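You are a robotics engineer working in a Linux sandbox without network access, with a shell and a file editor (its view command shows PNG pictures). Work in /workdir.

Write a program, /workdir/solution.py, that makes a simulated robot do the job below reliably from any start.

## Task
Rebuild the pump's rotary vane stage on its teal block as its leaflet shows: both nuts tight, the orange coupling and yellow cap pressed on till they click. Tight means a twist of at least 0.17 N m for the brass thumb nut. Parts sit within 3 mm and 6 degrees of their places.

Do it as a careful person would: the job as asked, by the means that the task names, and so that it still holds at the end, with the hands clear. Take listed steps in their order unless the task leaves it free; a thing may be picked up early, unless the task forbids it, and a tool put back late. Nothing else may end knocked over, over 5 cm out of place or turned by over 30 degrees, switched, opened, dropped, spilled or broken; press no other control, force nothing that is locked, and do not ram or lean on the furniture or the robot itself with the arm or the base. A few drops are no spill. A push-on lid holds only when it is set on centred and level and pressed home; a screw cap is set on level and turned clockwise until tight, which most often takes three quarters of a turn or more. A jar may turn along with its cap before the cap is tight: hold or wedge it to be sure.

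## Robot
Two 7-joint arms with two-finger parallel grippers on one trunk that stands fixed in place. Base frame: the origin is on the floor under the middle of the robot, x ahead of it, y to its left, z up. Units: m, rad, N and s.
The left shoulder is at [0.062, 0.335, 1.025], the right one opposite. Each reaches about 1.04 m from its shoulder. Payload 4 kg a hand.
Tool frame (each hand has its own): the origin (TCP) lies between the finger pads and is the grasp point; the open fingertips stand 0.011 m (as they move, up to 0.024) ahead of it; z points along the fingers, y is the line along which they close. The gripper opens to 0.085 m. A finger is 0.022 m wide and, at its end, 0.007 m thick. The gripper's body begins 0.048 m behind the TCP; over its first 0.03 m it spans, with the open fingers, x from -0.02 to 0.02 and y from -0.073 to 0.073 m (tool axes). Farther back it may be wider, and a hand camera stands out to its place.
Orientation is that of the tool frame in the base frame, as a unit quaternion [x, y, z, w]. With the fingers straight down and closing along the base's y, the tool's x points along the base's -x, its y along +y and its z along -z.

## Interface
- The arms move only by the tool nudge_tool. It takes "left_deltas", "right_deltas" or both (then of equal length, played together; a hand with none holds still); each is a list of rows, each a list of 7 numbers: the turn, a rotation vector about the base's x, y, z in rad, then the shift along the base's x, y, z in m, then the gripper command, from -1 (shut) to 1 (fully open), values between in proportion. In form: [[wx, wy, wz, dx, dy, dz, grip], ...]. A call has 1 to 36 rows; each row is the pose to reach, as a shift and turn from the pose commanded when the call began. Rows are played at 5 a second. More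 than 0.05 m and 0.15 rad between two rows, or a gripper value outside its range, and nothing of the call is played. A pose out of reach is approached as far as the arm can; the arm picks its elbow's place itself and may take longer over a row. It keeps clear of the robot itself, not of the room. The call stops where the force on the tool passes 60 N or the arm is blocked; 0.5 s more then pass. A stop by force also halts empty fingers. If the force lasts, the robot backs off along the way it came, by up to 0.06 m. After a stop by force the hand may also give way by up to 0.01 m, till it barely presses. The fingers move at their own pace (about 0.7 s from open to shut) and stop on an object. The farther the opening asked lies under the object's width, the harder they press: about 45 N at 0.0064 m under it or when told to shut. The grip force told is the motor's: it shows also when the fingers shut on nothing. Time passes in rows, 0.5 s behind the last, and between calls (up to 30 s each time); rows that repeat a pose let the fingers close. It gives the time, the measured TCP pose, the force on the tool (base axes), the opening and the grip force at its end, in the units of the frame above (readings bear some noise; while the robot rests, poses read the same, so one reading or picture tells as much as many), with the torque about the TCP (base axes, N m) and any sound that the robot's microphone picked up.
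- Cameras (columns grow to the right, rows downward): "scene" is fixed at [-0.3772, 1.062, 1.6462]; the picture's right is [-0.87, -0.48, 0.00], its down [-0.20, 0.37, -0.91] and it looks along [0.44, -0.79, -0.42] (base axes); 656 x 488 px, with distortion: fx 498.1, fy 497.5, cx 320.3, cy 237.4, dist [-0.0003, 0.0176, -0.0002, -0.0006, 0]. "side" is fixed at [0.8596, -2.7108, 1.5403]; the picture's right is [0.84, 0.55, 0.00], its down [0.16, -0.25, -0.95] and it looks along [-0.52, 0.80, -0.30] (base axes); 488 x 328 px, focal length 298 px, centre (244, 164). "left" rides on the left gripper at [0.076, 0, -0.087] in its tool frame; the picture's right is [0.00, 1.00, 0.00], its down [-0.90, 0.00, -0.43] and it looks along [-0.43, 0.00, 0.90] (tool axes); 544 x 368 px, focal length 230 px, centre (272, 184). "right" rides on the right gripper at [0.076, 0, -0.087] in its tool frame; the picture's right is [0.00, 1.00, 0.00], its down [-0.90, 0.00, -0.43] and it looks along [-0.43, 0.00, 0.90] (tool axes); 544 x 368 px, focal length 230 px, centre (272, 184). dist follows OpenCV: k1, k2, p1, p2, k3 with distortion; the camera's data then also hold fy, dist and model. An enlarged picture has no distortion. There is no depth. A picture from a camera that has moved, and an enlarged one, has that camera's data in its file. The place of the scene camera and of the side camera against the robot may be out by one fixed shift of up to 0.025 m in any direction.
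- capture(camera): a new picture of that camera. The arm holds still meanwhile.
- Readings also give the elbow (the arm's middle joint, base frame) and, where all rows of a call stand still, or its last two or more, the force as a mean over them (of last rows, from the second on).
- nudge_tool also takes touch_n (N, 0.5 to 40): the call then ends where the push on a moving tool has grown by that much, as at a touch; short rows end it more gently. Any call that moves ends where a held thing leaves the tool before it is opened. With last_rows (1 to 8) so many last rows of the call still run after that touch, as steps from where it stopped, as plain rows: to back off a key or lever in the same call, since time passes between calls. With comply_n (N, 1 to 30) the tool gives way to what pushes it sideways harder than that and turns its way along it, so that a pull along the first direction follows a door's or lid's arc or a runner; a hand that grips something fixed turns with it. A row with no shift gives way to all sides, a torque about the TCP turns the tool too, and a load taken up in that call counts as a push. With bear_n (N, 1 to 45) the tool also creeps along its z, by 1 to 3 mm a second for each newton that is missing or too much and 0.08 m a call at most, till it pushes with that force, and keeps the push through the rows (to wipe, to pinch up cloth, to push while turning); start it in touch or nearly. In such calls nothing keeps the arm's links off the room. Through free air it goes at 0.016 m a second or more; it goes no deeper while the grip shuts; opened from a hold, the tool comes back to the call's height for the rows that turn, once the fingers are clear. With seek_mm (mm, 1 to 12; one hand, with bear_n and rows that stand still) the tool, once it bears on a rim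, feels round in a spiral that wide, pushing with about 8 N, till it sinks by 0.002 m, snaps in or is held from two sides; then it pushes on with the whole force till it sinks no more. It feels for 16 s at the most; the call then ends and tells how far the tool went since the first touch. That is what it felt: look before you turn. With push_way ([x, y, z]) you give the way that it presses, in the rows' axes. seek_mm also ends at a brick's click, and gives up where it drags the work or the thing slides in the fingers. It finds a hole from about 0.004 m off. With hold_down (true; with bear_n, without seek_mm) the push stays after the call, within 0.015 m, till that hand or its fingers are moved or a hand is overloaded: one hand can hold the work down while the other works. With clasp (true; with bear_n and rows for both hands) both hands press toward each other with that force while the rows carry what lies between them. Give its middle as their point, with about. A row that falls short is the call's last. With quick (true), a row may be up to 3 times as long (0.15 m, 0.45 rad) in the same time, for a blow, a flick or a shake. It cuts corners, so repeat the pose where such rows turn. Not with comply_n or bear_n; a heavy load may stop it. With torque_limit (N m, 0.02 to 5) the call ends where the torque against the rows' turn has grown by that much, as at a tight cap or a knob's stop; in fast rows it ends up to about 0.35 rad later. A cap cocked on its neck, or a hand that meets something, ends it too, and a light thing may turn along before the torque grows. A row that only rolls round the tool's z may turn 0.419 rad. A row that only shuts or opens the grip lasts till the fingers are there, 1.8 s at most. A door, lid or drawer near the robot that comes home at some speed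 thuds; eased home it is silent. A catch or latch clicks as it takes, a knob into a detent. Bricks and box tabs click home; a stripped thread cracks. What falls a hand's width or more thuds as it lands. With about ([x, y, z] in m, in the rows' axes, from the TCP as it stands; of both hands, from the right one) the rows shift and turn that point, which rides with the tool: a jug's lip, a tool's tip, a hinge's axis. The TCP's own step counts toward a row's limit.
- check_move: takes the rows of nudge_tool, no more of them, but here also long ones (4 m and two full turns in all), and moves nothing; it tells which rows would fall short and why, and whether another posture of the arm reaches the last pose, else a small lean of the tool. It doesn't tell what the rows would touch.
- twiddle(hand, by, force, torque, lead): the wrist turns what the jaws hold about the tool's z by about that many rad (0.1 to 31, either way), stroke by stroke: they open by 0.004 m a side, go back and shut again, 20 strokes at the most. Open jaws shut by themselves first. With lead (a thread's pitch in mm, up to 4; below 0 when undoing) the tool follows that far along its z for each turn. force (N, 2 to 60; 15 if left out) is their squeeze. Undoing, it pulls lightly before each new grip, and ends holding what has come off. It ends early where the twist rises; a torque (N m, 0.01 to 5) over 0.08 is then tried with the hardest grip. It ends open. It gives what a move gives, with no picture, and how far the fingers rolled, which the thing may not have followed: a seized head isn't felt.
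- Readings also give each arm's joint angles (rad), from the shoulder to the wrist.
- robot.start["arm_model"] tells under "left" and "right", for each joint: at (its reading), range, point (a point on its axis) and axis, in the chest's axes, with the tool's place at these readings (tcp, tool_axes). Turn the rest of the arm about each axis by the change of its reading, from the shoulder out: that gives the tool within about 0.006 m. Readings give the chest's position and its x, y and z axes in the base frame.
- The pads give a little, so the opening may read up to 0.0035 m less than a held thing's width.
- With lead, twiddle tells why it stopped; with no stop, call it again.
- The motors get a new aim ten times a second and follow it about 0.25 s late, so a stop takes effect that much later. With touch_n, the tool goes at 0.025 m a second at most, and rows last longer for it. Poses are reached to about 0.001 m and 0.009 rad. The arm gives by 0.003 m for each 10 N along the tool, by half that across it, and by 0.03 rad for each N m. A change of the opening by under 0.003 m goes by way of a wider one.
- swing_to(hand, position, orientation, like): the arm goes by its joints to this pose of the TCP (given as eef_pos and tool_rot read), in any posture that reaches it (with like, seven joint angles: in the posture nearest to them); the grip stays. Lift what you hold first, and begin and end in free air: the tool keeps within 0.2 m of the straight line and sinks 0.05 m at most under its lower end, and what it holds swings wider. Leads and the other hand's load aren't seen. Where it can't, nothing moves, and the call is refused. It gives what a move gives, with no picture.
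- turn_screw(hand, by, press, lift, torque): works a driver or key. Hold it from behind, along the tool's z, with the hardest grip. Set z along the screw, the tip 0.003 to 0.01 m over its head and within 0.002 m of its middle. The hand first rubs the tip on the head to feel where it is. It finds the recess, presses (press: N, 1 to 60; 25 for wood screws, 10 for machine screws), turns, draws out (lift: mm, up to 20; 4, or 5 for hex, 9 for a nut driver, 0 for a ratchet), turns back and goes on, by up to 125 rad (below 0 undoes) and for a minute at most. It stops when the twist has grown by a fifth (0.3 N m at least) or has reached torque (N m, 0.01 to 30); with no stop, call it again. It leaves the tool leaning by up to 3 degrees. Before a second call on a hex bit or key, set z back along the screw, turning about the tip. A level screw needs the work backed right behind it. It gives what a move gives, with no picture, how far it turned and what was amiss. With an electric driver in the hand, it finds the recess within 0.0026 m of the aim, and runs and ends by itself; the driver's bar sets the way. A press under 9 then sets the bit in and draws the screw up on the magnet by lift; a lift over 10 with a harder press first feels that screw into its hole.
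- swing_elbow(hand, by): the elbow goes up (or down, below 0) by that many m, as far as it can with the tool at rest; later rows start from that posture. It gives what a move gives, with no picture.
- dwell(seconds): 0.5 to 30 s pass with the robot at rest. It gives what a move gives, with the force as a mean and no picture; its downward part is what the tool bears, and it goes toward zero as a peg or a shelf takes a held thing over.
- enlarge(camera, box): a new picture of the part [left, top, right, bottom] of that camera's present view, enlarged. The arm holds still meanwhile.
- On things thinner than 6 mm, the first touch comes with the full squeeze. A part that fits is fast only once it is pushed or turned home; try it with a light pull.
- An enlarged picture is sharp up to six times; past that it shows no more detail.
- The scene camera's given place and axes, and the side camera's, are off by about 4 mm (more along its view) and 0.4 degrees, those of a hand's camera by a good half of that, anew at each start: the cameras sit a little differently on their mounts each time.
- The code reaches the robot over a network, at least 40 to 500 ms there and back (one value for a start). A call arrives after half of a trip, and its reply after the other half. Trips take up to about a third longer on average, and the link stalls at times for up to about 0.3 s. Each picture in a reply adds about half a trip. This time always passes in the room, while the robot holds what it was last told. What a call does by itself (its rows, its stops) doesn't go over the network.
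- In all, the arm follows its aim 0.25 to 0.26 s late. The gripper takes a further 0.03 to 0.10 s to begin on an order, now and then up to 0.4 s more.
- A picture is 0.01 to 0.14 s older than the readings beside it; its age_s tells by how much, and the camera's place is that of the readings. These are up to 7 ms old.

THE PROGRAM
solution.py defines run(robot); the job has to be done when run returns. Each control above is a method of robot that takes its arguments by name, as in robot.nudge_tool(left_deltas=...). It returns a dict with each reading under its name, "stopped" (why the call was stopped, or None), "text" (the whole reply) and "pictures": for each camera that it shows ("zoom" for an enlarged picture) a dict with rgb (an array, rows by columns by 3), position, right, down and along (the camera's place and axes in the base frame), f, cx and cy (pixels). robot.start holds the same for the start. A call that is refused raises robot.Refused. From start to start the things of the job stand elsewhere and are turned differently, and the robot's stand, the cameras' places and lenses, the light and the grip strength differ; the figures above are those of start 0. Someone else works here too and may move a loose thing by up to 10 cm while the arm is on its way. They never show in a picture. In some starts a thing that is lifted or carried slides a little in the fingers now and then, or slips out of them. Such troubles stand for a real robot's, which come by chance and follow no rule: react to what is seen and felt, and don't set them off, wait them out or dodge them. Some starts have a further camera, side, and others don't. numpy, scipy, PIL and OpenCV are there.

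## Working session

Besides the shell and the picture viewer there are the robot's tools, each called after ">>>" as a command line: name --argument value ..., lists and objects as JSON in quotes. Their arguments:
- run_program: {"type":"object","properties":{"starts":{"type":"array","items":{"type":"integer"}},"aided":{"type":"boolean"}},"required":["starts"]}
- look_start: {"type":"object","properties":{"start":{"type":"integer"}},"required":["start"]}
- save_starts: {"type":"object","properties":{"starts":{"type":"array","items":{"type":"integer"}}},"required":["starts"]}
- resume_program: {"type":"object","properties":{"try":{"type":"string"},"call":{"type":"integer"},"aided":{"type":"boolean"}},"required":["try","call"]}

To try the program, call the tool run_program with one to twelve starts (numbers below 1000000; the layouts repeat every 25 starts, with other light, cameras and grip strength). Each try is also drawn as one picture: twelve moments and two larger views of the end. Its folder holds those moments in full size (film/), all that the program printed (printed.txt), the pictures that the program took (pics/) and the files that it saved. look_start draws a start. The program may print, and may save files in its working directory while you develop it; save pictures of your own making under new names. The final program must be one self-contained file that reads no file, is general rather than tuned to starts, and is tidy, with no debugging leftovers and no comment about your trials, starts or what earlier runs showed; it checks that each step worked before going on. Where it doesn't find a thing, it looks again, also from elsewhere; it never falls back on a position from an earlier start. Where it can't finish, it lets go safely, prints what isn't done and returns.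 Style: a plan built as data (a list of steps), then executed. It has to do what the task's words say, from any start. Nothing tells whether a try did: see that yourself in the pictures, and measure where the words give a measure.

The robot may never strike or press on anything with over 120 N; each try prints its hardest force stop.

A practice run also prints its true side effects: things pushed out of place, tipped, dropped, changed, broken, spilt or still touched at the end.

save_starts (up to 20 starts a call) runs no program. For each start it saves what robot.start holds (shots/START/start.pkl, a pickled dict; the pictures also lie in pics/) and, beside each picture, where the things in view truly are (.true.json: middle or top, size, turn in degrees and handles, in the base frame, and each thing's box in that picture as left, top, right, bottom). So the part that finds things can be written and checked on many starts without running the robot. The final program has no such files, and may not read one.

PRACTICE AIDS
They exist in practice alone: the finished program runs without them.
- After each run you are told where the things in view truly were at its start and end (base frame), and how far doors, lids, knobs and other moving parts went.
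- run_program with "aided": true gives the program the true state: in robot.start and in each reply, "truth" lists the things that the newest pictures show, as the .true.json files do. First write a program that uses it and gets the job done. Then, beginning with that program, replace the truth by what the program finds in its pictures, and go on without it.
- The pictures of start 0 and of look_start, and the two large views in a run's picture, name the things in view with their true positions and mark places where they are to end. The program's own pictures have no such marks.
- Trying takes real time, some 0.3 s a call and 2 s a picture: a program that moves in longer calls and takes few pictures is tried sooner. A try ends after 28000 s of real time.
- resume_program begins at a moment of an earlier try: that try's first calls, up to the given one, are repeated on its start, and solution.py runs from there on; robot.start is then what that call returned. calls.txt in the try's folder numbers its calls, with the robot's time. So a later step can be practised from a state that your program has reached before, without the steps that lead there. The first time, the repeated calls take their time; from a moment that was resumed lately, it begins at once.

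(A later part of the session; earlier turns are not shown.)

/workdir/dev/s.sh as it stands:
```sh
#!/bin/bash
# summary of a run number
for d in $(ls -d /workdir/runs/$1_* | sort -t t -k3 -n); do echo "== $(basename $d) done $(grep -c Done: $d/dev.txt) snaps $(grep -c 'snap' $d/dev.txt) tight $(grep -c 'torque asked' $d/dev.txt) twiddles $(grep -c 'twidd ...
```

```bash
cd /workdir && cat src/60_fitter.py
```

```text
# ---------------------------------------------------------------------------- handling things

TRIES = 9
PITCH = 1.0                                         # mm, of the studs
LEAST_TORQUE, MOST_TORQUE = 0.19, 0.25              # N m, for the thumb nuts
TORQUE_PER_SQUEEZE = 0.0092                         # N m per N: what the pads pass on to a nut without slipping
LEANS = np.array([0, 8, -8, 16, -16, 24, -24, 32, -32, 40]) * DEG
SPARE_TO_TAKE, SPARE_TO_LEAVE = 0.014, 0.008        # how much wider than the thing the fingers open
# How far (mm) the fingertips reach past the point that they pinch and stand beside it, the firmest first.
BITES = ((9, 0), (6, 0), (3, 0), (3, 5), (3, -5), (1.5, 7), (1.5, -7), (0.5, 9.5), (0.5, -9.5))


@dataclass
class Grasp:
    tool: np.ndarray        # the tool's pose in the thing's frame
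    width: float
    cost: float


def proper_grasps(thing):
    """Ways to hold a thing from above such that the fingers stay clear of where it is to sit."""
    kind = thing.kind
    for turn, lean, side, higher in product(np.arange(0, 360, 180 if kind.sided else 15) * DEG, LEANS,
                                            (-1, 1) if kind.aside else (0,), (0, 1.5)):
        tool = pointing(turn, lean)
        off = side * kind.aside if kind.aside else 8 * np.sin(lean)
        rise = (5 if kind.aside else 11) * abs(np.sin(lean)) + higher
        tip = carry(yawed(turn, (0, kind.hub, kind.floor)), (off, 0, rise)) * MM
        tool[:3, 3] = tip - fingertip(kind.width * MM) * tool[:3, 2]
        cant, plunge = (thing.pose @ tool)[2, 1:3]
        if plunge < -0.45 and abs(cant) < 0.5:
            yield Grasp(tool, kind.width * MM, abs(lean) * (2 if lean > 0 else 3) + 2 * abs(cant) + 0.6 * higher)


def pinches(thing):
    """Points at which a fallen thing can be pinched, each with the line along which to close and its width."""
    kind, axes = thing.kind, thing.pose[:3, :3].T
    for height, width in kind.waists:
        point = carry(thing.pose, height * MM * UP)
        if kind.sided:
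            yield from ((point, axes[k], kind.shape.size[k]) for k in (0, 1) if abs(axes[k, 2]) < 0.5)
        elif abs(axes[2, 2]) < 0.95:
            yield point, unit(np.cross(UP, axes[2])), width * MM
        else:
            yield from ((point, pose[:3, 1], width * MM) for pose in alike(thing.pose, 30 * DEG)[:6])
    if abs(axes[2, 2]) < 0.35 and kind.shape.size[2] < WIDEST - SPARE_TO_TAKE:
        yield thing.middle, axes[2], kind.shape.size[2]


def makeshift_grasps(thing):
    """Ways to hold a fallen thing, so that it can be turned upright or at least brought into the open."""
    for (point, line, width), sign, lean, (rank, (past, beside)) in product(
            pinches(thing), (1, -1), np.array([0, 20, -20, 35, -30, -38, 45, 52, 60]) * DEG, enumerate(BITES)):
        across = unit(np.cross(UP, sign * line))
        tool = frame(point)
        tool[:3, :3] = np.column_stack([across, sign * line, np.cross(across, sign * line)])
        tool = tool @ frame(turn=(0, lean, 0)) @ frame((beside * MM, 0, past * MM - fingertip(width)))
        yield Grasp(inverse(thing.pose) @ tool, width, 0.35 * rank + lean ** 2)


def edge_on(arm):
    """A vane that is held by its faces shows the camera too little to be measured."""
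    return arm.load.kind is VANE and arm.width < 8 * MM


def centred(kind, hold):
    """A vane lies flat between the pads, which is surer than what the picture tells of it."""
    if kind is VANE:
        middle, face = carry(hold, kind.shape.middle), hold[:3, abs(hold[1, :3]).argmax()]
        return about(middle, (0, -middle[1], 0), np.cross(face, (0, np.sign(face[1]), 0))) @ hold
    return hold


def alike(pose, period):
    """All the poses in which a thing with this period looks as it does in this one."""
    return [pose @ yawed(turn) for turn in np.arange(0, 2 * np.pi - 0.01, period or 15 * DEG)]


class Fitter:
    """Carries out the steps of a plan."""

    def __init__(self, robot, plan):
        self.kinds = [step.kind for step in plan]
        self.bench = Bench(robot, self.kinds)

    def prepare(self):
        bench = self.bench
        bench.find_block()
        with suppress(Trouble):
            bench.calibrate(bench.nearest_arms(bench.block.middle)[0])
        for kind in bench.survey([STAND] + self.kinds):
            print(f"Not seen so far: {kind.name}")

    # -- choosing how

    def best_goal(self, arm, hold, width, goals, short, gap, limit=np.inf):
        """Of these poses for a thing held so, the cost of the one that suits the arm best, and that one."""
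        back = inverse(hold)
        tools = [raised(goal @ back, short + 2 * MM) for goal in goals]
        if not tools or tools[0][2, 2] > -0.45:
            return limit, None
        strains = [arm.effort(tool) for tool in tools]
        best = limit, None
        for k in np.argsort(strains):
            if strains[k] >= best[0]:
                break
            room = gap(tools[k], width)
            room = min(room, gap(tools[k], width + SPARE_TO_LEAVE)) if room > MM else room
            if room > MM:
                cost = strains[k] + max(0, 1 - room / (3.5 * MM)) + self.bench.risk(tools[k], width)
                best = min(best, (cost, goals[k]), key=lambda pair: pair[0])
        return best

    def choose(self, thing, grasps, goals, short=0.0):
        """The arm and grasp that serve best to bring the thing to one of goals(arm), or None."""
        gap = self.bench.clearance(thing)
        options = [(grasp.cost + 0.15 * arm.parked + 0.1 * (not arm.calibrated) + arm.effort(thing.pose @ grasp.tool),
                    arm, grasp) for grasp in grasps for arm in self.bench.arms]
        wanted = {arm: goals(arm) for arm in self.bench.arms}
        least, choice = np.inf, None
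        for cost, arm, grasp in sorted(options, key=lambda option: option[0]):
            if cost >= least:
                break
            tool = thing.pose @ grasp.tool
            room = min(gap(tool, grasp.width + SPARE_TO_TAKE), gap(tool, grasp.width)) + MM
            if room > 1.5 * MM:
                cost += max(0, 1 - room / (5 * MM)) + self.bench.risk(tool, grasp.width + SPARE_TO_TAKE)
                more, goal = self.best_goal(arm, inverse(grasp.tool), grasp.width, wanted[arm], short, gap, least - cost)
                if goal is not None:
                    least, choice = cost + more, (arm, grasp)
        return choice

    # -- taking and leaving

    def take(self, thing, arm, grasp):
        """Closes the fingers on the thing where it lies."""
        bench = self.bench
        if not arm.calibrated:
            bench.calibrate(arm)
        arm.opening = grasp.width + SPARE_TO_TAKE
        tool = thing.pose @ grasp.tool
        try:
            bench.go_over(arm, tool)
        except Trouble as trouble:
            raise Gone(thing, f"cannot be reached: {trouble}") from trouble
        hover = thing.corners[:, 2].max() - tool[2, 3] + 0.036
        for reach, span, height in ((0.009, 8 * DEG, hover), (0.003, 4 * DEG, hover - 0.008)):
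            if not bench.refit(arm, [thing], reach, span):
                raise Gone(thing, "does not show where it was")
            tool = thing.pose @ grasp.tool
            if not bench.risk(tool, arm.opening):
                arm.shift(raised(tool, height))
            elif not arm.feel(raised(tool, height), 5, 0.005):
                raise Gone(thing, "cannot be reached: the hand touched something beside it")
        if not arm.feel(tool, 5, 0.005):
            if (arm.pose - tool)[2, 3] > 2.5 * MM:
                raise Gone(thing, "cannot be reached: the open fingers touched something")
            arm.shift(raised(arm.aim, MM), free=False)
        arm.grip(0)
        found = arm.width
        if not -3.5 * MM < found - grasp.width < 2 * MM:
            arm.grip(grasp.width + SPARE_TO_TAKE)
            raise Gone(thing, f"is not between the fingers, which shut to {found / MM:.0f} mm")
        view = arm.close_up([thing], 0.006)
        arm.load = thing
        if not edge_on(arm):
            bench.move([thing], fit_level([thing], view, bench.known(thing), 0.002, 3 * DEG).motion)
        arm.hold = centred(thing.kind, inverse(view.tool) @ thing.pose)

    def check_hold(self, arm):
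        """Measures how the load sits in the fingers; tells whether that is as it was.

        That it has slid down or swung round is believed only if the picture clearly says so; the
        fewer of its edges show, the clearer that has to be.
        """
        if edge_on(arm):
            return True
        thing, before = arm.load, arm.hold
        view, others = arm.close_up([thing], 0.01), self.bench.known(thing)
        axes, doubt = view.tool[:3, :3], 8 / max(len(view.edges([thing], others)[0]), 1)
        slack = np.array([0.4 * MM, 0.3 * MM, 0.3 * MM, 0.005, 0.01, 0.03 if thing.kind.period else 0])

        def rated(motion, handicap):
            fit = refine(moved([thing], motion), [view], others, np.eye(4), slack, axes, (5, 3, 2, 2))
            return Fit(fit.motion @ motion, fit.quality - handicap)

        fits = [rated(np.eye(4), 0)]
        if fits[0].quality < 0.95 - doubt:
            spun = search([thing], view, others, MM, spins(4 * DEG if thing.kind.period else 0, 0.5 * DEG))
            swung = search([thing], view, others, 0.008, np.outer(np.arange(-24, 25, 3) * DEG, axes[:, 1]), axes.T[::2])
            fits += [rated(spun, 0.02 + doubt), rated(swung, 0.12 + 2 * doubt)]
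            fits += [rated(frame(-slide * MM * UP), 0.04 + doubt) for slide in range(-5, 22, 2)]
        fit = max(fits, key=lambda fit: fit.quality)
        if fit.quality < 0.42 - doubt:
            raise Trouble(f"the {thing.kind.name} does not show in the fingers as it should")
        arm.hold = centred(thing.kind, inverse(view.tool) @ fit.motion @ thing.pose)
        corners = thing.kind.shape.corners
        return length(carry(arm.hold, corners) - carry(before, corners)).max() < 1.5 * MM

    def lift(self, arm, height):
        """Draws the load straight up, but does not pull on what is stuck."""
        goal = arm.drawn_in(raised(arm.aim, height))
        if not any(arm.feel(goal, 12, 0.005) for _ in range(3)):
            raise Trouble(f"the {arm.load.kind.name} does not come up")

    def lower(self, arm, goal, short):
        """Lowers the load toward goal, till it is short of it or sticks; gives the height that is left."""
        tool, left = goal @ inverse(arm.hold), np.inf
        for force in (5, 7, 9, 9, 9, 9):
            arrived = arm.feel(raised(tool, short - MM), force, 0.003)
            before, left = left, (arm.pose - tool)[2, 3] - short
            if arrived or left < 1.2 * MM or before - left < 0.4 * MM:
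                break
        if left > 2.2 * MM and self.check_hold(arm):
            arm.play([arm.aim] * 2, False, bear_n=10, seek_mm=3, push_way=[0, 0, -1])
            left = (arm.pose - tool)[2, 3] - short
        return left

    def release(self, arm):
        arm.load = None
        arm.grip(arm.width + SPARE_TO_LEAVE)
        arm.shift(arm.drawn_in(raised(arm.aim, 0.045)), 0.01)

    def on_table(self, thing, fall, arm):
        """Poses in which the thing may be put down; if it is to lie, so that the hand gets at it from its top."""
        poses = [yawed(turn, spot) @ thing.kind.rest(fall) for spot in self.bench.free_spots(thing, arm)
                 for turn in np.arange(0, 360, 30) * DEG]
        return [pose for pose in poses if abs(pose[2, 2]) > 0.9
                or arm.strain(frame(pose[:3, 3]) @ pointing(bearing(-pose[:, 2]), 55 * DEG)) < 1]

    def set_down(self, arm):
        """Puts the load on the table, as near to upright as the hand allows."""
        bench, thing = self.bench, arm.load
        for fall in thing.kind.landings:
            _, goal = self.best_goal(arm, arm.hold, arm.width, self.on_table(thing, fall, arm), 2 * MM,
                                     bench.clearance(thing))
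            if goal is not None:
                break
        else:
            raise Trouble(f"there is no place to put the {thing.kind.name} down")
        bench.go_over(arm, goal @ inverse(arm.hold))
        for height in (0.015, -0.003):
            with suppress(Trouble):
                self.check_hold(arm)
            if not arm.feel(raised(goal @ inverse(arm.hold), height), 4, 0.004 if height > 0 else 0.002):
                break
        self.release(arm)
        thing.pose = goal
        if fall != UPRIGHT:
            thing.last_seen = thing.middle
            bench.examine(thing)

    def let_go(self):
        """After trouble, puts down what a hand still holds."""
        for arm in self.bench.arms:
            try:
                if arm.load:
                    self.lift(arm, max(0.005, self.bench.table + HEADROOM - arm.load.corners[:, 2].min()))
                    self.set_down(arm)
            except Trouble as trouble:
                print(f"  {trouble}")
                with suppress(Trouble):
                    if arm.load:
                        arm.feel(raised(arm.aim, self.bench.table - arm.load.corners[:, 2].min()), 4, 0.005)
                        arm.load.lose()
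                        self.release(arm)

    # -- fastening

    def screw_tight(self, arm, place):
        """Runs the held nut down its stud till the twist is reached; tells whether it was."""
        if tilt_of(arm.pose @ FINGERS_DOWN) > 1.5 * DEG or length(arm.hold[:2, 3]) > 2 * MM:
            return False
        torque = min(MOST_TORQUE, TORQUE_PER_SQUEEZE * float(arm.reading("gripper_force")))
        height, arm.load = (arm.load.pose - place)[2, 3], None
        for _ in range(8):
            reply = arm.call("twiddle", hand=arm.side, by=25, force=20, torque=max(torque, LEAST_TORQUE), lead=PITCH)
            height -= reply["fingers rolled"] / (2 * np.pi) * PITCH * MM
            if reply["stopped"] and height > 3 * MM:
                print("  the nut binds before it is down; it is turned back")
                reply = arm.call("twiddle", hand=arm.side, by=-2 * np.pi, force=20, lead=-PITCH) | {"stopped": None}
                height += PITCH * MM
            arm.rebase()
            if reply["stopped"]:
                return "torque asked" in reply["stopped"]
            torque -= 0.012 * (height < 0)
            arm.grip(NUT.width * MM + SPARE_TO_LEAVE)
            over = place[:3, 3] + (max(height, 0) + NUT.floor * MM + fingertip(NUT.width * MM)) * UP
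            arm.shift(frame(over) @ pointing(heading_of(arm.aim)))
        return False

    def press_till_click(self, arm, place):
        """Presses the held part down, harder and harder, till it is heard to click; tells whether it was."""
        for force in (13, 17, 21):
            if not arm.clicks:
                arm.play([arm.aim] * 8, False, bear_n=force, push_way=[float(part) for part in -place[:3, 2]])
        return arm.clicks > 0

    # -- one step

    def place_of(self, step):
        base = next(thing for thing in self.bench.assembly if thing.kind is step.base)
        return base.pose @ seat(*step.seat)

    def ways_in(self, step):
        """Poses in which the part may be set on, and how far short of them it may be let go, the best first."""
        place, kind = self.place_of(step), step.kind
        yield alike(place, kind.period), step.short * MM
        if step.slides_home:
            yield alike(place, kind.period), (step.entry - 5) * MM
        if kind is ROTOR:
            yield alike(place, 0), 0.0

    def locate(self, kind):
        """A loose thing of this kind; those whose places are not known are looked for."""
        bench = self.bench
        loose = bench.loose(kind)
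        if any(thing.pose is None for thing in loose):
            for thing in loose:
                if thing.pose is None and thing.last_seen is None:
                    thing.last_seen = bench.block.middle
            bench.survey([kind] * len(loose))
        found = [thing for thing in loose if thing.pose is not None]
        if not found:
            raise Trouble(f"no {kind.name} shows from anywhere")
        return min(found, key=lambda thing: length(thing.middle - bench.block.middle))

    def next_move(self, step, thing):
        """How to take the part: the arm, the grasp, and whether it can go in like that or has to be put down."""
        kind, grasps = thing.kind, list(proper_grasps(thing))
        grasps += makeshift_grasps(thing) if tilt_of(thing.pose) > 20 * DEG else []
        direct = [(lambda arm, goals=goals: goals, short, True) for goals, short in self.ways_in(step)]
        upright, *lying = [(partial(self.on_table, thing, fall), 0.0, False) for fall in kind.landings]
        stands_first = tilt_of(thing.pose) > 30 * DEG and kind not in (ROTOR, POPPET)
        for goals, short, goes_in in ([upright] + direct if stands_first else direct + [upright]) + lying:
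            choice = self.choose(thing, grasps, goals, short)
            if choice:
                return *choice, goes_in
        raise Gone(thing, "lies where no hand gets at it")

    def fetch(self, step):
        """Takes a part up in a way that lets it be fitted; gives the arm that holds it."""
        thing = self.locate(step.kind)
        for _ in range(5):
            arm, grasp, goes_in = self.next_move(step, thing)
            self.take(thing, arm, grasp)
            self.lift(arm, 0.022)
            if goes_in:
                return arm
            self.set_down(arm)
            thing = self.locate(step.kind) if thing.pose is None else thing
        raise Gone(thing, "cannot be taken in a way that lets it go in")

    def line_up(self, arm, step):
        """Brings the load just over its place; gives the pose it is to have there and how far short to stop."""
        bench, entry = self.bench, step.entry * MM
        for _ in range(5):
            for goals, short in self.ways_in(step):
                _, goal = self.best_goal(arm, arm.hold, arm.width, goals, short + MM, bench.clearance(arm.load))
                if goal is not None:
                    break
            else:
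                break
            turn = inverse(self.place_of(step)) @ goal
            if length((goal @ inverse(arm.hold) - arm.aim)[:2, 3]) > 0.01 or length(turn_between(arm.load.pose, goal)) > 0.6:
                bench.go_over(arm, raised(goal @ inverse(arm.hold), entry + 0.02))
            if not self.check_hold(arm) or not bench.check_block(arm):
                continue
            arm.shift(raised(self.place_of(step) @ turn @ inverse(arm.hold), entry + 0.016))
            if not bench.check_block(arm):
                continue
            goal = self.place_of(step) @ turn
            for height in (0.009, 0.004):
                arm.shift(raised(goal @ inverse(arm.hold), entry + height))
            if self.check_hold(arm):
                arm.shift(raised(goal @ inverse(arm.hold), entry + 0.002))
                return goal, short
        raise Trouble(f"the {step.kind.name} cannot be lined up with its place as it is held")

    def insert(self, arm, step):
        """Sets the load on its place; if it sticks on the way, it is drawn out and lined up anew."""
        for _ in range(3):
            goal, short = self.line_up(arm, step)
            left = self.lower(arm, goal, short)
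            if left < 2.2 * MM:
                return
            print(f"  the {step.kind.name} stopped {left / MM:.0f} mm short")
            self.lift(arm, max(0, step.entry * MM - short - left) + 0.012)
        raise Trouble(f"the {step.kind.name} does not go in")

    def sighting(self, arm, step, others):
        """The pose against its place in which the step's part shows there, or None if it does not."""
        kind, place = step.kind, self.place_of(step)
        ghosts = [Thing(kind, raised(place, height * MM)) for height in np.arange(0, step.entry + 2, 3)]
        view, merits = arm.close_up(ghosts, 0.005), []
        turns = spins(90 * DEG if kind is ROTOR else 0, 4 * DEG)
        slack = np.array([(3 if kind is VANE else 0.4) * MM, 0.4 * MM, 2 * MM, 0.01, 0.01, 0.5 if kind.period else 0])
        for ghost in ghosts:
            motion = search([ghost], view, others, MM, turns, place[:3, :2].T * slack[:2, None] / MM)
            fit = refine([ghost], [view], others, motion, slack, place[:3, :3], (4, 3, 2, 2))
            ghost.pose = fit.motion @ ghost.pose
            merits.append(fit.quality * tint(ghost, view, others))
            if merits[-1] > 0.88:
                break
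        return inverse(place) @ ghosts[np.argmax(merits)].pose if max(merits) >= FAIR_FIT else None

    def inspect(self, arm, step, thing):
        """Looks at the step's place, from up to three sides; tells whether the part sits right.

        The thing gets the pose in which it shows there, or none if it is not there at all.
        """
        bench, kind, offs = self.bench, step.kind, []
        arms = [arm] if arm else bench.nearest_arms(bench.block.middle)
        thing.pose = self.place_of(step)
        for looker in islice(chain([arm] if arm and kind is not VANE else [], bench.tour(thing, arms)), 3 if arm else 2):
            bench.check_block(looker)
            off = self.sighting(looker, step, bench.known(thing))
            if off is not None:
                turn = wrap(bearing(off[:, 0]), kind.period) if kind.period else 0.0
                if abs(off[2, 3]) < (5 if kind is VANE else 2.5) * MM and tilt_of(off) < 3 * DEG and abs(turn) < 3 * DEG:
                    thing.pose = self.place_of(step) @ yawed(turn, (*off[:2, 3], 0))
                    return True
                offs.append(off)
                if len(offs) == 2:
                    break
        thing.pose = self.place_of(step) @ offs[-1] if offs else None
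        return False

    def finish(self, arm, step, thing):
        """Goes over a part till it is seen to sit right and has been fastened; tells whether it is there at all."""
        kind, fastened = step.kind, not step.fasten
        for _ in range(4):
            if arm:
                fastened = not step.fasten or step.fasten(self, arm, self.place_of(step))
                thing.last_seen = thing.middle
                self.release(arm)
            if self.inspect(arm, step, thing) and fastened:
                thing.fitted = True
                return True
            if thing.pose is None:
                return False
            place = self.place_of(step)
            goal = min(alike(place, kind.period or DEG), key=lambda pose: np.linalg.norm(pose - thing.pose))
            grasps = [grasp for grasp in proper_grasps(thing) if kind is not NUT or grasp.cost < 0.1]
            choice = self.choose(thing, grasps, lambda arm: [goal], step.short * MM)
            if choice is None:
                break
            arm = choice[0]
            self.take(thing, *choice)
            if kind.period or (thing.pose - place)[2, 3] > (step.short + 2) * MM:
                self.lower(arm, goal, step.short * MM)
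        if arm and arm.load:
            self.release(arm)
        raise Trouble(f"the {kind.name} is on its place, but " + ("does not sit right" if fastened else "is not fastened"))

    def perform(self, step):
        bench = self.bench
        for arm in bench.arms:
            arm.clicks = 0
        for _ in range(TRIES):
            try:
                near = [thing for thing in bench.loose(step.kind) if thing.may_be_at(self.place_of(step))]
                if near and self.finish(None, step, near[0]):
                    return
                arm = self.fetch(step)
                self.insert(arm, step)
                if self.finish(arm, step, arm.load):
                    return
                print(f"  the {step.kind.name} does not show on its place")
            except Trouble as trouble:
                print(f"  {trouble}")
                self.let_go()
        raise Trouble(f"{TRIES} tries did not do it")
```

```bash
cd /workdir && cat dev/rec.py dev/hooks.py; cat dev/off.py; cat dev/fm.py dev/ed.py
```

```text
import pickle as _pk, time as _tm
_REPLAY=None
class Rec:
    """development recorder; with _REPLAY=(folder, call) it first replays that try's replies"""
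    def __init__(s, robot):
        s._r=robot; s.start=robot.start; s.Refused=robot.Refused; s.n=0; s.t=0; s._f=open('log.pkl','wb'); s.old=[]
        if _REPLAY:
            f=open(_REPLAY[0]+'/log.pkl','rb')
            for k in range(_REPLAY[1]+1): s.old.append(_pk.load(f))
            s.start=s._get()
        s._put('start',{},s.start)
    def _get(s,name='start'):
        e=s.old.pop(0); assert e[1]==name,(e[0],e[1],name); r=e[3]
        for v in r.get('pictures',{}).values(): v['rgb']=cv2.imdecode(v['png'],1)[:,:,::-1].copy()
        return r
    def _put(s,name,kw,r):
        q=dict(r); q['pictures']={k:{**{a:b for a,b in v.items() if a!='rgb'},'png':v['png'] if 'png' in v else cv2.imencode('.png',np.asarray(v['rgb'],np.uint8)[:,:,::-1])[1]} for k,v in r.get('pictures',{}).items()}
        _pk.dump((s.n,name,kw,q),s._f); s._f.flush()
    def __getattr__(s,name):
        def call(**kw):
            r=s._get(name) if s.old else getattr(s._r,name)(**kw)
            s.n+=1; s._put(name,kw,r); s.t=r.get('t',s.t); return r
        return call

# ---- development hooks
_wrapped=0
import os as _os, builtins as _bi, traceback as _tb
np.set_printoptions(precision=2, suppress=True, linewidth=200)
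_ROB=[None]; _CNT=[0]; _LOG=open('dev.txt','w'); _QUIET=[0]
def print(*a):
    r=_ROB[0]; _bi.print(f"[{r.n} t{r.t:.0f}]",*a,file=_LOG,flush=True)
def _draw(v,things,others,label):
    im=np.clip(v.rgb,0,255).astype(np.uint8).copy()
    for u in v.edges(things,others)[1]: cv2.circle(im,tuple(int(c) for c in np.round(u)),0,(0,255,0),-1)
    cv2.putText(im,f'c{_ROB[0].n} {label}',(5,20),0,0.6,(255,0,255),2)
    cv2.imwrite(f'fit_{_ROB[0].n:03d}.jpg',im[:,:,::-1],[cv2.IMWRITE_JPEG_QUALITY,88])
_refine=refine; _BEST=[-1,0]
def refine(things, views, others, motion, *a, **k):
    fit=_refine(things, views, others, motion, *a, **k)
    m=moved(things,fit.motion); n=_ROB[0].n
    if _BEST[0]!=n or fit.quality>_BEST[1]:
        _BEST[:]=n,fit.quality; _draw(views[-1],m,others,f'{things[0].kind.name} {fit.quality:.2f}')
    if not _QUIET[0]: print('      fit',things[0].kind.name,(m[0].middle-things[0].middle)/MM,turn_between(np.eye(4),fit.motion)/DEG,f'q={fit.quality:.2f} z={m[0].pose[2,3]/MM:.1f}')
    return fit
def _wrap(cls,name,after=None,quiet=False,before=None):
    if not hasattr(cls,name): return
    f=getattr(cls,name)
    def g(*a,**k):
        b=before(*a,**k) if before else None
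        _QUIET[0]+=quiet
        try: r=f(*a,**k)
        finally: _QUIET[0]-=quiet
        if after: after(r,b,*a,**k)
        return r
    setattr(cls,name,g)
def _p(T): return 'None' if T is None else f"{T[:3,3]/MM} yaw {bearing(T[:,0])/DEG:.1f} tilt {tilt_of(T)/DEG:.1f}"
_wrap(Bench,'judge',lambda r,b,s,t,p,v,*a,**k: v.f>v.arm.lens['f']*1.01 and print('    judge',t.kind.name,f'{r[0]:.2f}',_p(r[1])),True)
_wrap(Bench,'calibrate',lambda r,b,s,arm: print('  CAL',arm.side,(inverse(CAMERA)@arm.mount)[:3,3]/MM,turn_between(np.eye(4),inverse(CAMERA)@arm.mount)/MM,_p(s.block.pose)))
_wrap(Fitter,'choose',lambda r,b,s,t,*a,**k: print('  CHOOSE',t.kind.name,r and (r[0].side,f"twist {r[0].twist(t.pose@r[1].tool)/DEG:.0f} lean {180-tilt_of(t.pose@r[1].tool)/DEG:.0f}"),f'{_tm.process_time()-b:.1f}s'),before=lambda *a,**k:_tm.process_time())
_wrap(Fitter,'take',lambda r,b,s,t,arm,g: print('  TAKEN',t.kind.name,arm.width,_p(g.tool@arm.hold)))
_wrap(Fitter,'check_hold',lambda r,b,s,arm: edge_on(arm) or print('    HOLD',r,(arm.hold-b)[:3,3]/MM,turn_between(b,arm.hold)/DEG,f'q={_BEST[1]:.2f}',arm.width),True,lambda s,arm: arm.hold)
_wrap(Arm,'feel',lambda r,b,arm,goal,f,*a,**k: print('      feel',f,r,(arm.pose-goal)[:3,3]/MM,arm.force))
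_wrap(Arm,'call',lambda r,b,arm,c,**k: (r.get('heard') or c=='twiddle' or 'bear_n' in k) and print('    CALL',c,k.get('bear_n',''),[l[:150] for l in r['text'].split('\n') if not l.startswith(('left','right','chest','t:'))],arm.pose[:3,3]/MM,arm.force))
_wrap(Fitter,'set_down',lambda r,b,s,arm: print('  SETDOWN',b.kind.name,_p(b.pose)),before=lambda s,arm: arm.load)
_wrap(Bench,'examine',lambda r,b,s,t: print('  EXAMINE',t.kind.name,_p(t.pose)),True)
_wrap(Fitter,'sighting',lambda r,b,s,arm,st,t: print('  INSPECT',st.kind.name,_p(r),f'q={_BEST[1]:.2f}'),True)
import sys as _sys
_B=[]; _SN=open('snaps.pkl','wb'); _CL=[None]
_wrap(Bench,'__init__',lambda r,b,s,*a: _B.append(s))
def _snap(r,b,arm,*a):
    fr=_sys._getframe(); names=[]
    while fr: names.append(fr.f_code.co_name); fr=fr.f_back
    b=_B[0]
    _pk.dump((_ROB[0].n,dict(side=arm.side,width=arm.width,mount=arm.mount,table=b.table,hold=arm.hold,load=b.things.index(arm.load) if arm.load else None,
      things=[(t.kind.name,t.pose,t.fitted,t.last_seen) for t in b.things],clutter=None if b.clutter is _CL[0] else b.clutter,ground=list(b.ground),why=[x for x in names if x not in('g','_snap','close_up')][0])),_SN); _SN.flush(); _CL[0]=b.clutter
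_wrap(Arm,'view',_snap)
# recovery drill: the test itself opens the fingers on the way
_DROP=0; _DONE=set(); _RNG=[]
_play=Arm.play
def _dplay(arm,poses,free=True,**k):
    if _DROP and arm.load and len(poses)>8 and not k and _sys._getframe(1).f_code.co_name=='travel' and arm.load not in _DONE:
        if not _RNG: _RNG.append(np.random.default_rng(int(arm.lens['rgb'].sum())+_SEED))
        _DONE.add(arm.load)
        if _RNG[0].random()<_DROP:
            n=int(_RNG[0].integers(2,len(poses)+1)); g=2*(arm.width+0.012)/WIDEST-1; load,arm.load=arm.load,None
            rows=[[*map(float,(*turn_between(arm.aim,p),*(p-arm.aim)[:3,3],g if i>=n-2 else -1))] for i,p in enumerate(poses[:n+1])]
            arm.call('nudge_tool',**{arm.side+'_deltas':rows}); arm.rebase(); load.pose=arm.pose@arm.hold
            raise Gone(load,f'DRILL dropped in row {n} of {len(poses)} at {load.middle/MM}')
    return _play(arm,poses,free,**k)
Arm.play=_dplay; _SEED=0
_run=run
def run(robot):
    _ROB[0]=robot=Rec(robot)
    try: _run(robot)
    except Exception: print(_tb.format_exc()); raise
    finally: print('END cpu',_tm.process_time())
import sys,glob,pickle,json; sys.path.insert(0,'/workdir/dev')
from logs import *
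import types
M=types.ModuleType('sol'); sys.modules['sol']=M
exec(compile(''.join(open(f).read() for f in sorted(glob.glob('/workdir/src/*.py'))),'/workdir/dev/_all.py','exec'),M.__dict__)
open('/workdir/dev/_all.py','w').write(''.join(open(f).read() for f in sorted(glob.glob('/workdir/src/*.py'))))
globals().update({k:v for k,v in M.__dict__.items() if not k.startswith('__')})
NAMES={'pump block':BLOCK,'pump stator':STATOR,'slotted rotor':ROTOR,'pump vane':VANE,'stator cover':COVER,'inlet strainer':STRAINER,'exhaust poppet':POPPET,'brass thumb nut':NUT,'drive coupling':COUPLING,'exhaust cap':CAP,'rotor stand':STAND}
class Fake:
    def __init__(s,start): s.start=start
def start(s): return pickle.load(open(f'/workdir/shots/{s}/start.pkl','rb'))
def truths(s):
    from lay import things
    return [Thing(NAMES[t['name']],yawed(t['yaw']*DEG,(*t['centre'][:2],t['foot_top_z'][0]))) for t in things(s) if t['name'] in NAMES]
class Past:
    """a logged run; at(n) gives the fitter and view as they were at picture n"""
    def __init__(s,run):
        s.L=load('/workdir/runs/'+run)
        p=f'/workdir/runs/{run}/snaps.pkl'
        if os.path.exists(p):
            s.S={}; f=open(p,'rb')
            while True:
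                try: n,v=pickle.load(f); s.S[n]=v
                except Exception: break
            c=None
            for v in s.S.values(): c=v['clutter']=c if v['clutter'] is None else v['clutter']
        else: s.S=pickle.load(open(f'/workdir/dev/tmp/{run}/snaps.pkl','rb'))
    def at(s,n):
        S=s.S[n]; f=Fitter(Fake(s.L[0][3]|{'pictures':{k:v|{'rgb':cv2.imdecode(v['png'],1)} for k,v in s.L[0][3]['pictures'].items()}}),PLAN); b=f.bench
        for t,(name,t_pose,fitted,last) in zip(b.things,S['things']):
            assert t.kind.name==name; t.pose,t.fitted,t.last_seen=t_pose,fitted,last
        b.table,b.clutter,b.ground=S['table'],S['clutter'],S['ground']
        arm=b.arms[S['side']=='right']; arm.mount=S['mount']; arm.hold=S['hold']; arm.load=None if S['load'] is None else b.things[S['load']]
        for a in b.arms: a.reply=[e[3] for e in s.L[:n] if 'left_eef_pos' in e[3]][-1]; a.rebase(); a.calibrated=True
        view=View(pic(0,s.L[n]),arm); arm.view=lambda *a: view
        return f,arm,view
import sys,glob,cv2,numpy as np,os
# fm.py cols folder:1,2,3 folder:4,5
nc=int(sys.argv[1]); w=min(544,1632//nc); ims=[]
for a in sys.argv[2:]:
    d,idx=a.split(':'); L=None
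    for i in map(int,idx.split(',')):
        f=f'/workdir/runs/{d}/fit_{i:03d}.jpg'
        if i>0 and os.path.exists(f): im=cv2.imread(f)
        else:
            from logs import *
            L=L or load(f'/workdir/runs/{d}'); im=pic(0,L[abs(i)])['rgb'][:,:,::-1].copy(); cv2.putText(im,f'c{abs(i)}',(5,20),0,0.6,(255,0,255),2)
        ims.append(cv2.resize(im,(w,w*368//544),interpolation=cv2.INTER_AREA))
while len(ims)%nc: ims.append(ims[0]*0)
cv2.imwrite('/workdir/dev/m.png',np.vstack([np.hstack(ims[i:i+nc]) for i in range(0,len(ims),nc)]))
def sub(p,*pairs):
    p='/workdir/src/'+p; s=open(p).read()
    for a,b in pairs:
        assert a in s,(p,a[:70])
        s=s.replace(a,b)
    open(p,'w').write(s)
def func(p,name,new):
    """replace def name (any indent) up to the next def/comment/class of the same or lower indent"""
    import re
    p='/workdir/src/'+p; s=open(p).read()
    m=re.search(r'^( *)def '+name+r'\(',s,re.M); assert m,name
    n=len(m.group(1)); e=re.compile(r'\n\n+(?= {0,%d}\S)|\n*\Z'%n).search(s,m.end())
    open(p,'w').write(s[:m.start()]+new.strip('\n')+s[e.start():])
```

```bash
cd /workdir && dev/s.sh 016 | cut -c1-130 | head -230
```

```text
== 016_start13 done 11 snaps 2 tight 2 twiddles 6 seeks 2 [536 t1112] END cpu 120.0
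[136 t172] the vane is on its place, but does not sit right
[144 t187] the vane is on its place, but does not sit right
[197 t280] the thumb nut DRILL dropped in row 5 of 13 at [525.68 46.05 858.24]
[233 t317] EXAMINE thumb nut [531.15 49.34 751.86] yaw 16.5 tilt 90.0
[250 t354] SETDOWN thumb nut [495. 390. 739.87] yaw 90.0 tilt 0.0
[335 t796] the coupling DRILL dropped in row 9 of 15 at [500.66 243.59 861.19]
[348 t809] EXAMINE coupling [435.95 319.66 760.32] yaw 180.0 tilt 178.2
[352 t823] the coupling does not show where it was
[366 t838] EXAMINE coupling [435.86 320.3 760.26] yaw -180.0 tilt 178.5
[370 t852] the coupling does not show where it was
[383 t867] EXAMINE coupling [436.15 320.45 760.31] yaw -180.0 tilt 178.3
[403 t910] EXAMINE coupling [491.08 399.69 752.85] yaw -59.7 tilt 90.0
[403 t910] SETDOWN coupling [491.08 399.69 752.85] yaw -59.7 tilt 90.0
[419 t944] SETDOWN coupling [450. 225. 739.87] yaw -90.0 tilt 0.0
[441 t975] the coupling stopped 3 mm short
== 016_start14 done 6 snaps 0 tight 1 twiddles 3 seeks 0 [350 t676] END cpu 159.48
[166 t215] the thumb nut DRILL dropped in row 7 of 12 at [646.29 -199.9 859.88]
[181 t233] EXAMINE thumb nut [674.7 -217.08 739.68] yaw 0.2 tilt 0.0
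[221 t458] the thumb nut DRILL dropped in row 6 of 17 at [494.3 -300.17 858.58]
[236 t476] EXAMINE thumb nut [534.42 -391.31 751.67] yaw -130.3 tilt 90.0
[236 t476] the thumb nut lies where no hand gets at it
[251 t500] EXAMINE thumb nut [534.65 -390.91 751.67] yaw -130.1 tilt 90.0
[251 t500] the thumb nut lies where no hand gets at it
[266 t525] EXAMINE thumb nut [534.66 -391.26 751.67] yaw -130.3 tilt 90.0
[266 t525] the thumb nut lies where no hand gets at it
[281 t553] EXAMINE thumb nut [534.3 -390.89 751.72] yaw 50.1 tilt 90.2
[281 t553] the thumb nut lies where no hand gets at it
[304 t590] EXAMINE thumb nut [534.41 -390.9 751.67] yaw -129.7 tilt 90.0
[304 t590] the thumb nut lies where no hand gets at it
[319 t615] EXAMINE thumb nut [534.33 -391.31 751.67] yaw -130.4 tilt 90.0
[319 t615] the thumb nut lies where no hand gets at it
[334 t639] EXAMINE thumb nut [534.62 -390.63 751.67] yaw -129.6 tilt 90.0
[334 t639] the thumb nut lies where no hand gets at it
[349 t664] EXAMINE thumb nut [534.37 -390.91 751.67] yaw -130.0 tilt 90.0
[349 t664] the thumb nut lies where no hand gets at it
[349 t664] Gave up: 9 tries did not do it
[349 t664] Not done: second nut on and tight; coupling pressed on the shaft; strainer into IN; poppet into OUT; cap pressed on ove
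== 016_start15 done 0 snaps 0 tight 0 twiddles 0 seeks 0 [607 t784] END cpu 281.45
[52 t71] the stator does not show where it was
[92 t121] EXAMINE stator [556.91 254.56 740.36] yaw 72.2 tilt 0.0
[102 t142] the stator DRILL dropped in row 13 of 15 at [555.1 111.7 864.61]
[169 t222] no stator shows from anywhere
[242 t314] no stator shows from anywhere
[319 t411] no stator shows from anywhere
[392 t503] no stator shows from anywhere
[462 t593] no stator shows from anywhere
[536 t686] no stator shows from anywhere
[606 t775] no stator shows from anywhere
[606 t775] Gave up: 9 tries did not do it
[606 t775] Not done: stator over the studs; rotor into the stator; first vane into its slot; second vane into its slot; cover on, 
== 016_start16 done 11 snaps 2 tight 2 twiddles 6 seeks 1 [694 t1351] END cpu 202.2
[108 t137] the vane DRILL dropped in row 2 of 18 at [724.11 29.02 850.89]
[127 t158] EXAMINE vane [738.95 37.46 749.7] yaw 124.8 tilt 34.4
[127 t158] the vane lies where no hand gets at it
[152 t191] EXAMINE coupling [434.26 27.62 739.31] yaw 0.5 tilt 0.0
[156 t200] EXAMINE vane [725.89 30.1 768.96] yaw 127.3 tilt 113.3
[201 t269] the vane DRILL dropped in row 2 of 17 at [732.67 34.8 843.86]
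[219 t297] EXAMINE vane [745.97 45.44 760.94] yaw 128.3 tilt 90.7
[239 t338] EXAMINE vane [453.56 127.84 742.35] yaw 58.9 tilt 90.0
[239 t338] SETDOWN vane [453.56 127.84 742.35] yaw 58.9 tilt 90.0
[255 t373] SETDOWN vane [450. 105. 739.9] yaw 60.0 tilt 0.0
[266 t391] the vane cannot be lined up with its place as it is held
[269 t403] the vane has slipped out of the fingers
[289 t422] EXAMINE vane [612.31 285.4 739.9] yaw 1.9 tilt 0.0
[354 t517] EXAMINE thumb nut [331.7 288.19 739.9] yaw -0.8 tilt 0.0
[366 t540] the thumb nut DRILL dropped in row 4 of 15 at [490.81 48.21 855.41]
[388 t567] EXAMINE thumb nut [332.58 288.67 739.9] yaw 0.4 tilt 0.0
[398 t584] the thumb nut has slipped out of the fingers
[420 t610] EXAMINE thumb nut [332.76 288.43 740.08] yaw 0.0 tilt 1.4
[537 t1114] the strainer DRILL dropped in row 18 of 20 at [550.07 62.64 864.29]
[549 t1129] EXAMINE strainer [581.43 13.49 749.54] yaw 14.5 tilt 74.8
[557 t1145] the strainer is not between the fingers, which shut to 28 mm
[569 t1160] EXAMINE strainer [581.13 14.71 749.51] yaw 15.6 tilt 74.2
[579 t1178] the strainer has slipped out of the fingers
[591 t1193] EXAMINE strainer [640.27 44.42 749.59] yaw 168.9 tilt 76.0
[609 t1237] SETDOWN strainer [525. 30. 739.9] yaw -30.0 tilt 0.0
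[634 t1270] the poppet lies where no hand gets at it
[645 t1285] EXAMINE poppet [648.29 -28.7 745.94] yaw -0.2 tilt 0.0
== 016_start17 done 7 snaps 0 tight 2 twiddles 6 seeks 0 [473 t1067] END cpu 137.8
[51 t76] the stator DRILL dropped in row 6 of 13 at [605.92 -229.93 865.09]
[69 t95] EXAMINE stator [618.8 -229.16 740.84] yaw 96.6 tilt 0.0
[149 t210] the vane has slipped out of the fingers
[166 t230] EXAMINE vane [537.18 -479.45 758.63] yaw 104.4 tilt 3.7
[176 t246] the vane DRILL dropped in row 4 of 22 at [537.01 -480.7 864.93]
[196 t273] EXAMINE vane [497.09 -478.71 760.33] yaw 100.1 tilt 87.3
[212 t309] SETDOWN vane [615. -285. 740.84] yaw 150.0 tilt 0.0
[244 t358] the cover has slipped out of the fingers
[259 t386] EXAMINE cover [574.77 -62.42 740.84] yaw -150.2 tilt 0.0
[305 t461] EXAMINE thumb nut [275.8 -265.82 740.29] yaw -0.8 tilt 0.0
[349 t701] the thumb nut DRILL dropped in row 8 of 16 at [348.71 -246.71 860.89]
[371 t743] EXAMINE thumb nut [279.95 -264.47 740.29] yaw 0.1 tilt 0.0
[381 t762] the thumb nut has slipped out of the fingers
[392 t780] EXAMINE thumb nut [279.52 -264.05 740.29] yaw -0.1 tilt 0.0
[403 t799] HOLD False [-0.76 -0.01 3.11] [-0.01 0.36 0.] q=0.96 0.0234
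[450 t1031] the coupling DRILL dropped in row 2 of 19 at [280.6 -490.95 830.96]
[462 t1046] EXAMINE coupling [279.68 -490.83 740.29] yaw 2.3 tilt 0.0
[465 t1060] the coupling cannot be reached: the left arm fell short of a pose
[466 t1060] the left arm fell short of a pose
[467 t1061] the left arm fell short of a pose
[468 t1062] the left arm fell short of a pose
[469 t1063] the left arm fell short of a pose
[470 t1064] the left arm fell short of a pose
[471 t1065] the left arm fell short of a pose
[472 t1066] the left arm fell short of a pose
[472 t1066] Gave up: 9 tries did not do it
[472 t1066] Not done: coupling pressed on the shaft; strainer into IN; poppet into OUT; cap pressed on over the poppet
== 016_start18 done 0 snaps 0 tight 0 twiddles 0 seeks 0 [80 t100] END cpu 27.0127
[47 t68] the stator DRILL dropped in row 14 of 17 at [621.03 167.69 864.19]
[80 t100] EXAMINE stator [588.84 195.76 756.51] yaw 27.1 tilt 34.6
[80 t100] Traceback (most recent call last):
 File "solution.py", line 1851, in run
 try: _run(robot)
 ~~~~^^^^^^^
 File "solution.py", line 1749, in run
 fitter.perform(remaining[0])
 ~~~~~~~~~~~~~~^^^^^^^^^^^^^^
 File "solution.py", line 1702, in perform
 arm = self.fetch(step)
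 File "solution.py", line 1582, in fetch
 arm, grasp, goes_in = self.next_move(step, thing)
 ~~~~~~~~~~~~~~^^^^^^^^^^^^^
 File "solution.py", line 1573, in next_move
 choice = self.choose(thing, grasps, goals, short)
 File "solution.py", line 1808, in g
 try: r=f(*a,**k)
 ~^^^^^^^^
 File "solution.py", line 1362, in choose
 room = min(gap(tool, grasp.width + SPARE_TO_TAKE), gap(tool, grasp.width)) + MM
 ~~~^^^^^^^^^^^^^^^^^^^^^^^^^^^^^^^^^^^
 File "solution.py", line 1207, in gap
 pieces = hand_pieces(round(opening / MM))
 File "solution.py", line 371, in hand_pieces
 return [Convex(np.array(corners) * MM) for corners in pieces]
 ~~~~~~^^^^^^^^^^^^^^^^^^^^^^^^
 File "solution.py", line 122, in __init__
 self.planes = np.unique(ConvexHull(self.corners).equations.round(7), axis=0)
 ~~~~~~~~~~^^^^^^^^^^^^^^
 File "scipy/spatial/_qhull.pyx", line 2492, in scipy.spatial._qhull.ConvexHull.__init__
 File "scipy/spatial/_qhull.pyx", line 284, in scipy.spatial._qhull._Qhull.__init__
ValueError: Points cannot contain NaN

== 016_start19 done 0 snaps 0 tight 0 twiddles 0 seeks 0 [517 t677] END cpu 252.42
[41 t62] the stator does not show where it was
[57 t86] EXAMINE stator [443.53 -46.13 740.02] yaw 90.5 tilt 0.0
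[67 t105] the stator DRILL dropped in row 4 of 16 at [445.08 -45.43 861.27]
[137 t195] EXAMINE thumb nut [617.22 -344.63 740.02] yaw 0.4 tilt 0.0
[141 t205] EXAMINE rotor stand [449.43 -456.32 740.02] yaw 86.5 tilt 0.0
[141 t205] no stator shows from anywhere
[206 t280] no stator shows from anywhere
[267 t358] no stator shows from anywhere
[330 t436] no stator shows from anywhere
[393 t516] no stator shows from anywhere
[452 t593] no stator shows from anywhere
[516 t670] no stator shows from anywhere
[516 t670] Gave up: 9 tries did not do it
[516 t670] Not done: stator over the studs; rotor into the stator; first vane into its slot; second vane into its slot; cover on, 
== 016_start20 done 11 snaps 2 tight 2 twiddles 6 seeks 1 [677 t1450] END cpu 195.9
[56 t86] the stator DRILL dropped in row 7 of 16 at [533.24 270.28 864.91]
[73 t109] EXAMINE stator [524.32 308.86 740.05] yaw 153.4 tilt 0.0
[144 t217] the vane DRILL dropped in row 11 of 22 at [703.74 12.45 867.09]
[163 t240] EXAMINE vane [675.33 24.88 742.55] yaw 29.6 tilt 90.0
[177 t275] HOLD False [-0.55 -0. 3.44] [-0. 2.83 0.] q=0.99 0.0128
[186 t293] EXAMINE vane [533.88 272.8 742.55] yaw 150.3 tilt 90.0
[186 t293] SETDOWN vane [533.88 272.8 742.55] yaw 150.3 tilt 90.0
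[197 t317] HOLD False [-3.96 0. 5.77] [-0. 0.04 -0.] q=0.96 0.0126
[198 t323] the vane has slipped out of the fingers
[222 t356] EXAMINE vane [525.32 306.08 742.96] yaw -47.5 tilt 90.6
[232 t377] the vane has slipped out of the fingers
[250 t402] EXAMINE vane [709.93 -62. 757.55] yaw 140.1 tilt 0.0
[294 t477] EXAMINE vane [525.36 328.39 743.85] yaw -1.1 tilt 91.7
[294 t477] SETDOWN vane [525.36 328.39 743.85] yaw -1.1 tilt 91.7
[308 t512] HOLD False [-0.77 -0. 1.11] [0. 3.04 -0.] q=0.93 0.0127
[311 t518] SETDOWN vane [510. 300. 740.1] yaw 150.0 tilt 0.0
[320 t532] the vane has slipped out of the fingers
[338 t559] EXAMINE vane [509.05 300.15 740.1] yaw 157.8 tilt 0.0
[398 t657] the thumb nut DRILL dropped in row 5 of 11 at [550.9 9.17 858.45]
[413 t675] EXAMINE thumb nut [606.77 -16.6 740.22] yaw 0.0 tilt 1.0
[483 t1121] the coupling DRILL dropped in row 5 of 13 at [670.71 198.55 860.6]
[497 t1136] EXAMINE coupling [665.89 226.51 740.1] yaw -0.9 tilt 0.0
[533 t1198] the strainer DRILL dropped in row 7 of 12 at [569.68 195.9 864.35]
[544 t1215] EXAMINE strainer [629.5 168.1 749.66] yaw -107.8 tilt 73.0
[548 t1229] the strainer does not show where it was
[562 t1249] EXAMINE strainer [629.53 168.44 749.67] yaw -107.6 tilt 73.2
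[582 t1294] EXAMINE strainer [604.17 267.03 749.66] yaw -123.0 tilt 73.1
[582 t1294] SETDOWN strainer [604.17 267.03 749.66] yaw -123.0 tilt 73.1
[601 t1339] SETDOWN strainer [345. 105. 740.1] yaw -60.0 tilt 0.0
== 016_start21 done 8 snaps 1 tight 2 twiddles 6 seeks 2 [522 t1378] END cpu 242.4
[54 t92] the stator DRILL dropped in row 4 of 22 at [421.11 -37.52 861.64]
[68 t116] EXAMINE stator [419.84 -36.41 740.29] yaw 133.3 tilt 0.0
[148 t246] the vane DRILL dropped in row 6 of 22 at [691.09 -204.61 863.73]
[165 t276] EXAMINE vane [696.22 -247.86 763.21] yaw 174.3 tilt 73.7
[185 t318] EXAMINE vane [465.43 -106.65 742.73] yaw 2.0 tilt 90.0
[185 t318] SETDOWN vane [465.43 -106.65 742.73] yaw 2.0 tilt 90.0
[202 t360] SETDOWN vane [465. -120. 740.29] yaw -90.0 tilt 0.0
[341 t938] the coupling stopped 3 mm short
[368 t985] the strainer DRILL dropped in row 13 of 15 at [589.67 60.21 862.1]
[385 t1013] EXAMINE strainer [591.19 165.13 764.68] yaw 178.2 tilt 180.0
[393 t1040] the strainer is not between the fingers, which shut to 27 mm
[403 t1059] EXAMINE strainer [590.87 165.07 764.8] yaw 180.0 tilt 179.5
[411 t1086] the strainer is not between the fingers, which shut to 28 mm
[421 t1105] EXAMINE strainer [590.15 166.4 764.68] yaw -178.4 tilt 180.0
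[429 t1134] the strainer is not between the fingers, which shut to 28 mm
[439 t1153] EXAMINE strainer [589.4 164.24 764.75] yaw -180.0 tilt 179.7
[447 t1181] the strainer is not between the fingers, which shut to 28 mm
[457 t1200] EXAMINE strainer [589.38 164.97 764.68] yaw -178.1 tilt 180.0
[465 t1228] the strainer is not between the fingers, which shut to 27 mm
[476 t1248] EXAMINE strainer [588.89 164.66 764.68] yaw 179.2 tilt 180.0
[484 t1276] the strainer is not between the fingers, which shut to 27 mm
[495 t1296] EXAMINE strainer [588.99 164.31 764.68] yaw 179.5 tilt 180.0
[503 t1324] the strainer is not between the fingers, which shut to 27 mm
[513 t1343] EXAMINE strainer [588.55 164.16 764.68] yaw -179.8 tilt 180.0
[521 t1373] the strainer is not between the fingers, which shut to 27 mm
[521 t1373] Gave up: 9 tries did not do it
[521 t1373] Not done: strainer into IN; poppet into OUT; cap pressed on over the poppet
== 016_start22 done 11 snaps 2 tight 2 twiddles 6 seeks 2 [482 t1084] END cpu 109.2
[119 t180] the vane DRILL dropped in row 18 of 22 at [715.95 -64.04 869.06]
[142 t206] EXAMINE vane [798.5 -55.15 743.49] yaw 178.7 tilt 90.2
[162 t247] EXAMINE vane [569.87 -121.07 743.55] yaw -0.1 tilt 89.8
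[162 t247] SETDOWN vane [569.87 -121.07 743.55] yaw -0.1 tilt 89.8
[179 t285] SETDOWN vane [570. -135. 740.83] yaw 0.0 tilt 0.0
[206 t324] the right arm fell short of a pose
[276 t433] EXAMINE thumb nut [657.1 -187.77 741.] yaw -0.0 tilt 1.4
[316 t658] the thumb nut DRILL dropped in row 3 of 14 at [496.46 144.34 847.73]
[330 t679] EXAMINE coupling [630.97 -115.84 740.83] yaw -1.2 tilt 0.0
[334 t687] EXAMINE thumb nut [496.38 144.53 741.02] yaw 0.0 tilt 1.6
[396 t952] the strainer does not show where it was
[406 t969] EXAMINE strainer [466.49 169.09 740.83] yaw -1.1 tilt 0.0
```

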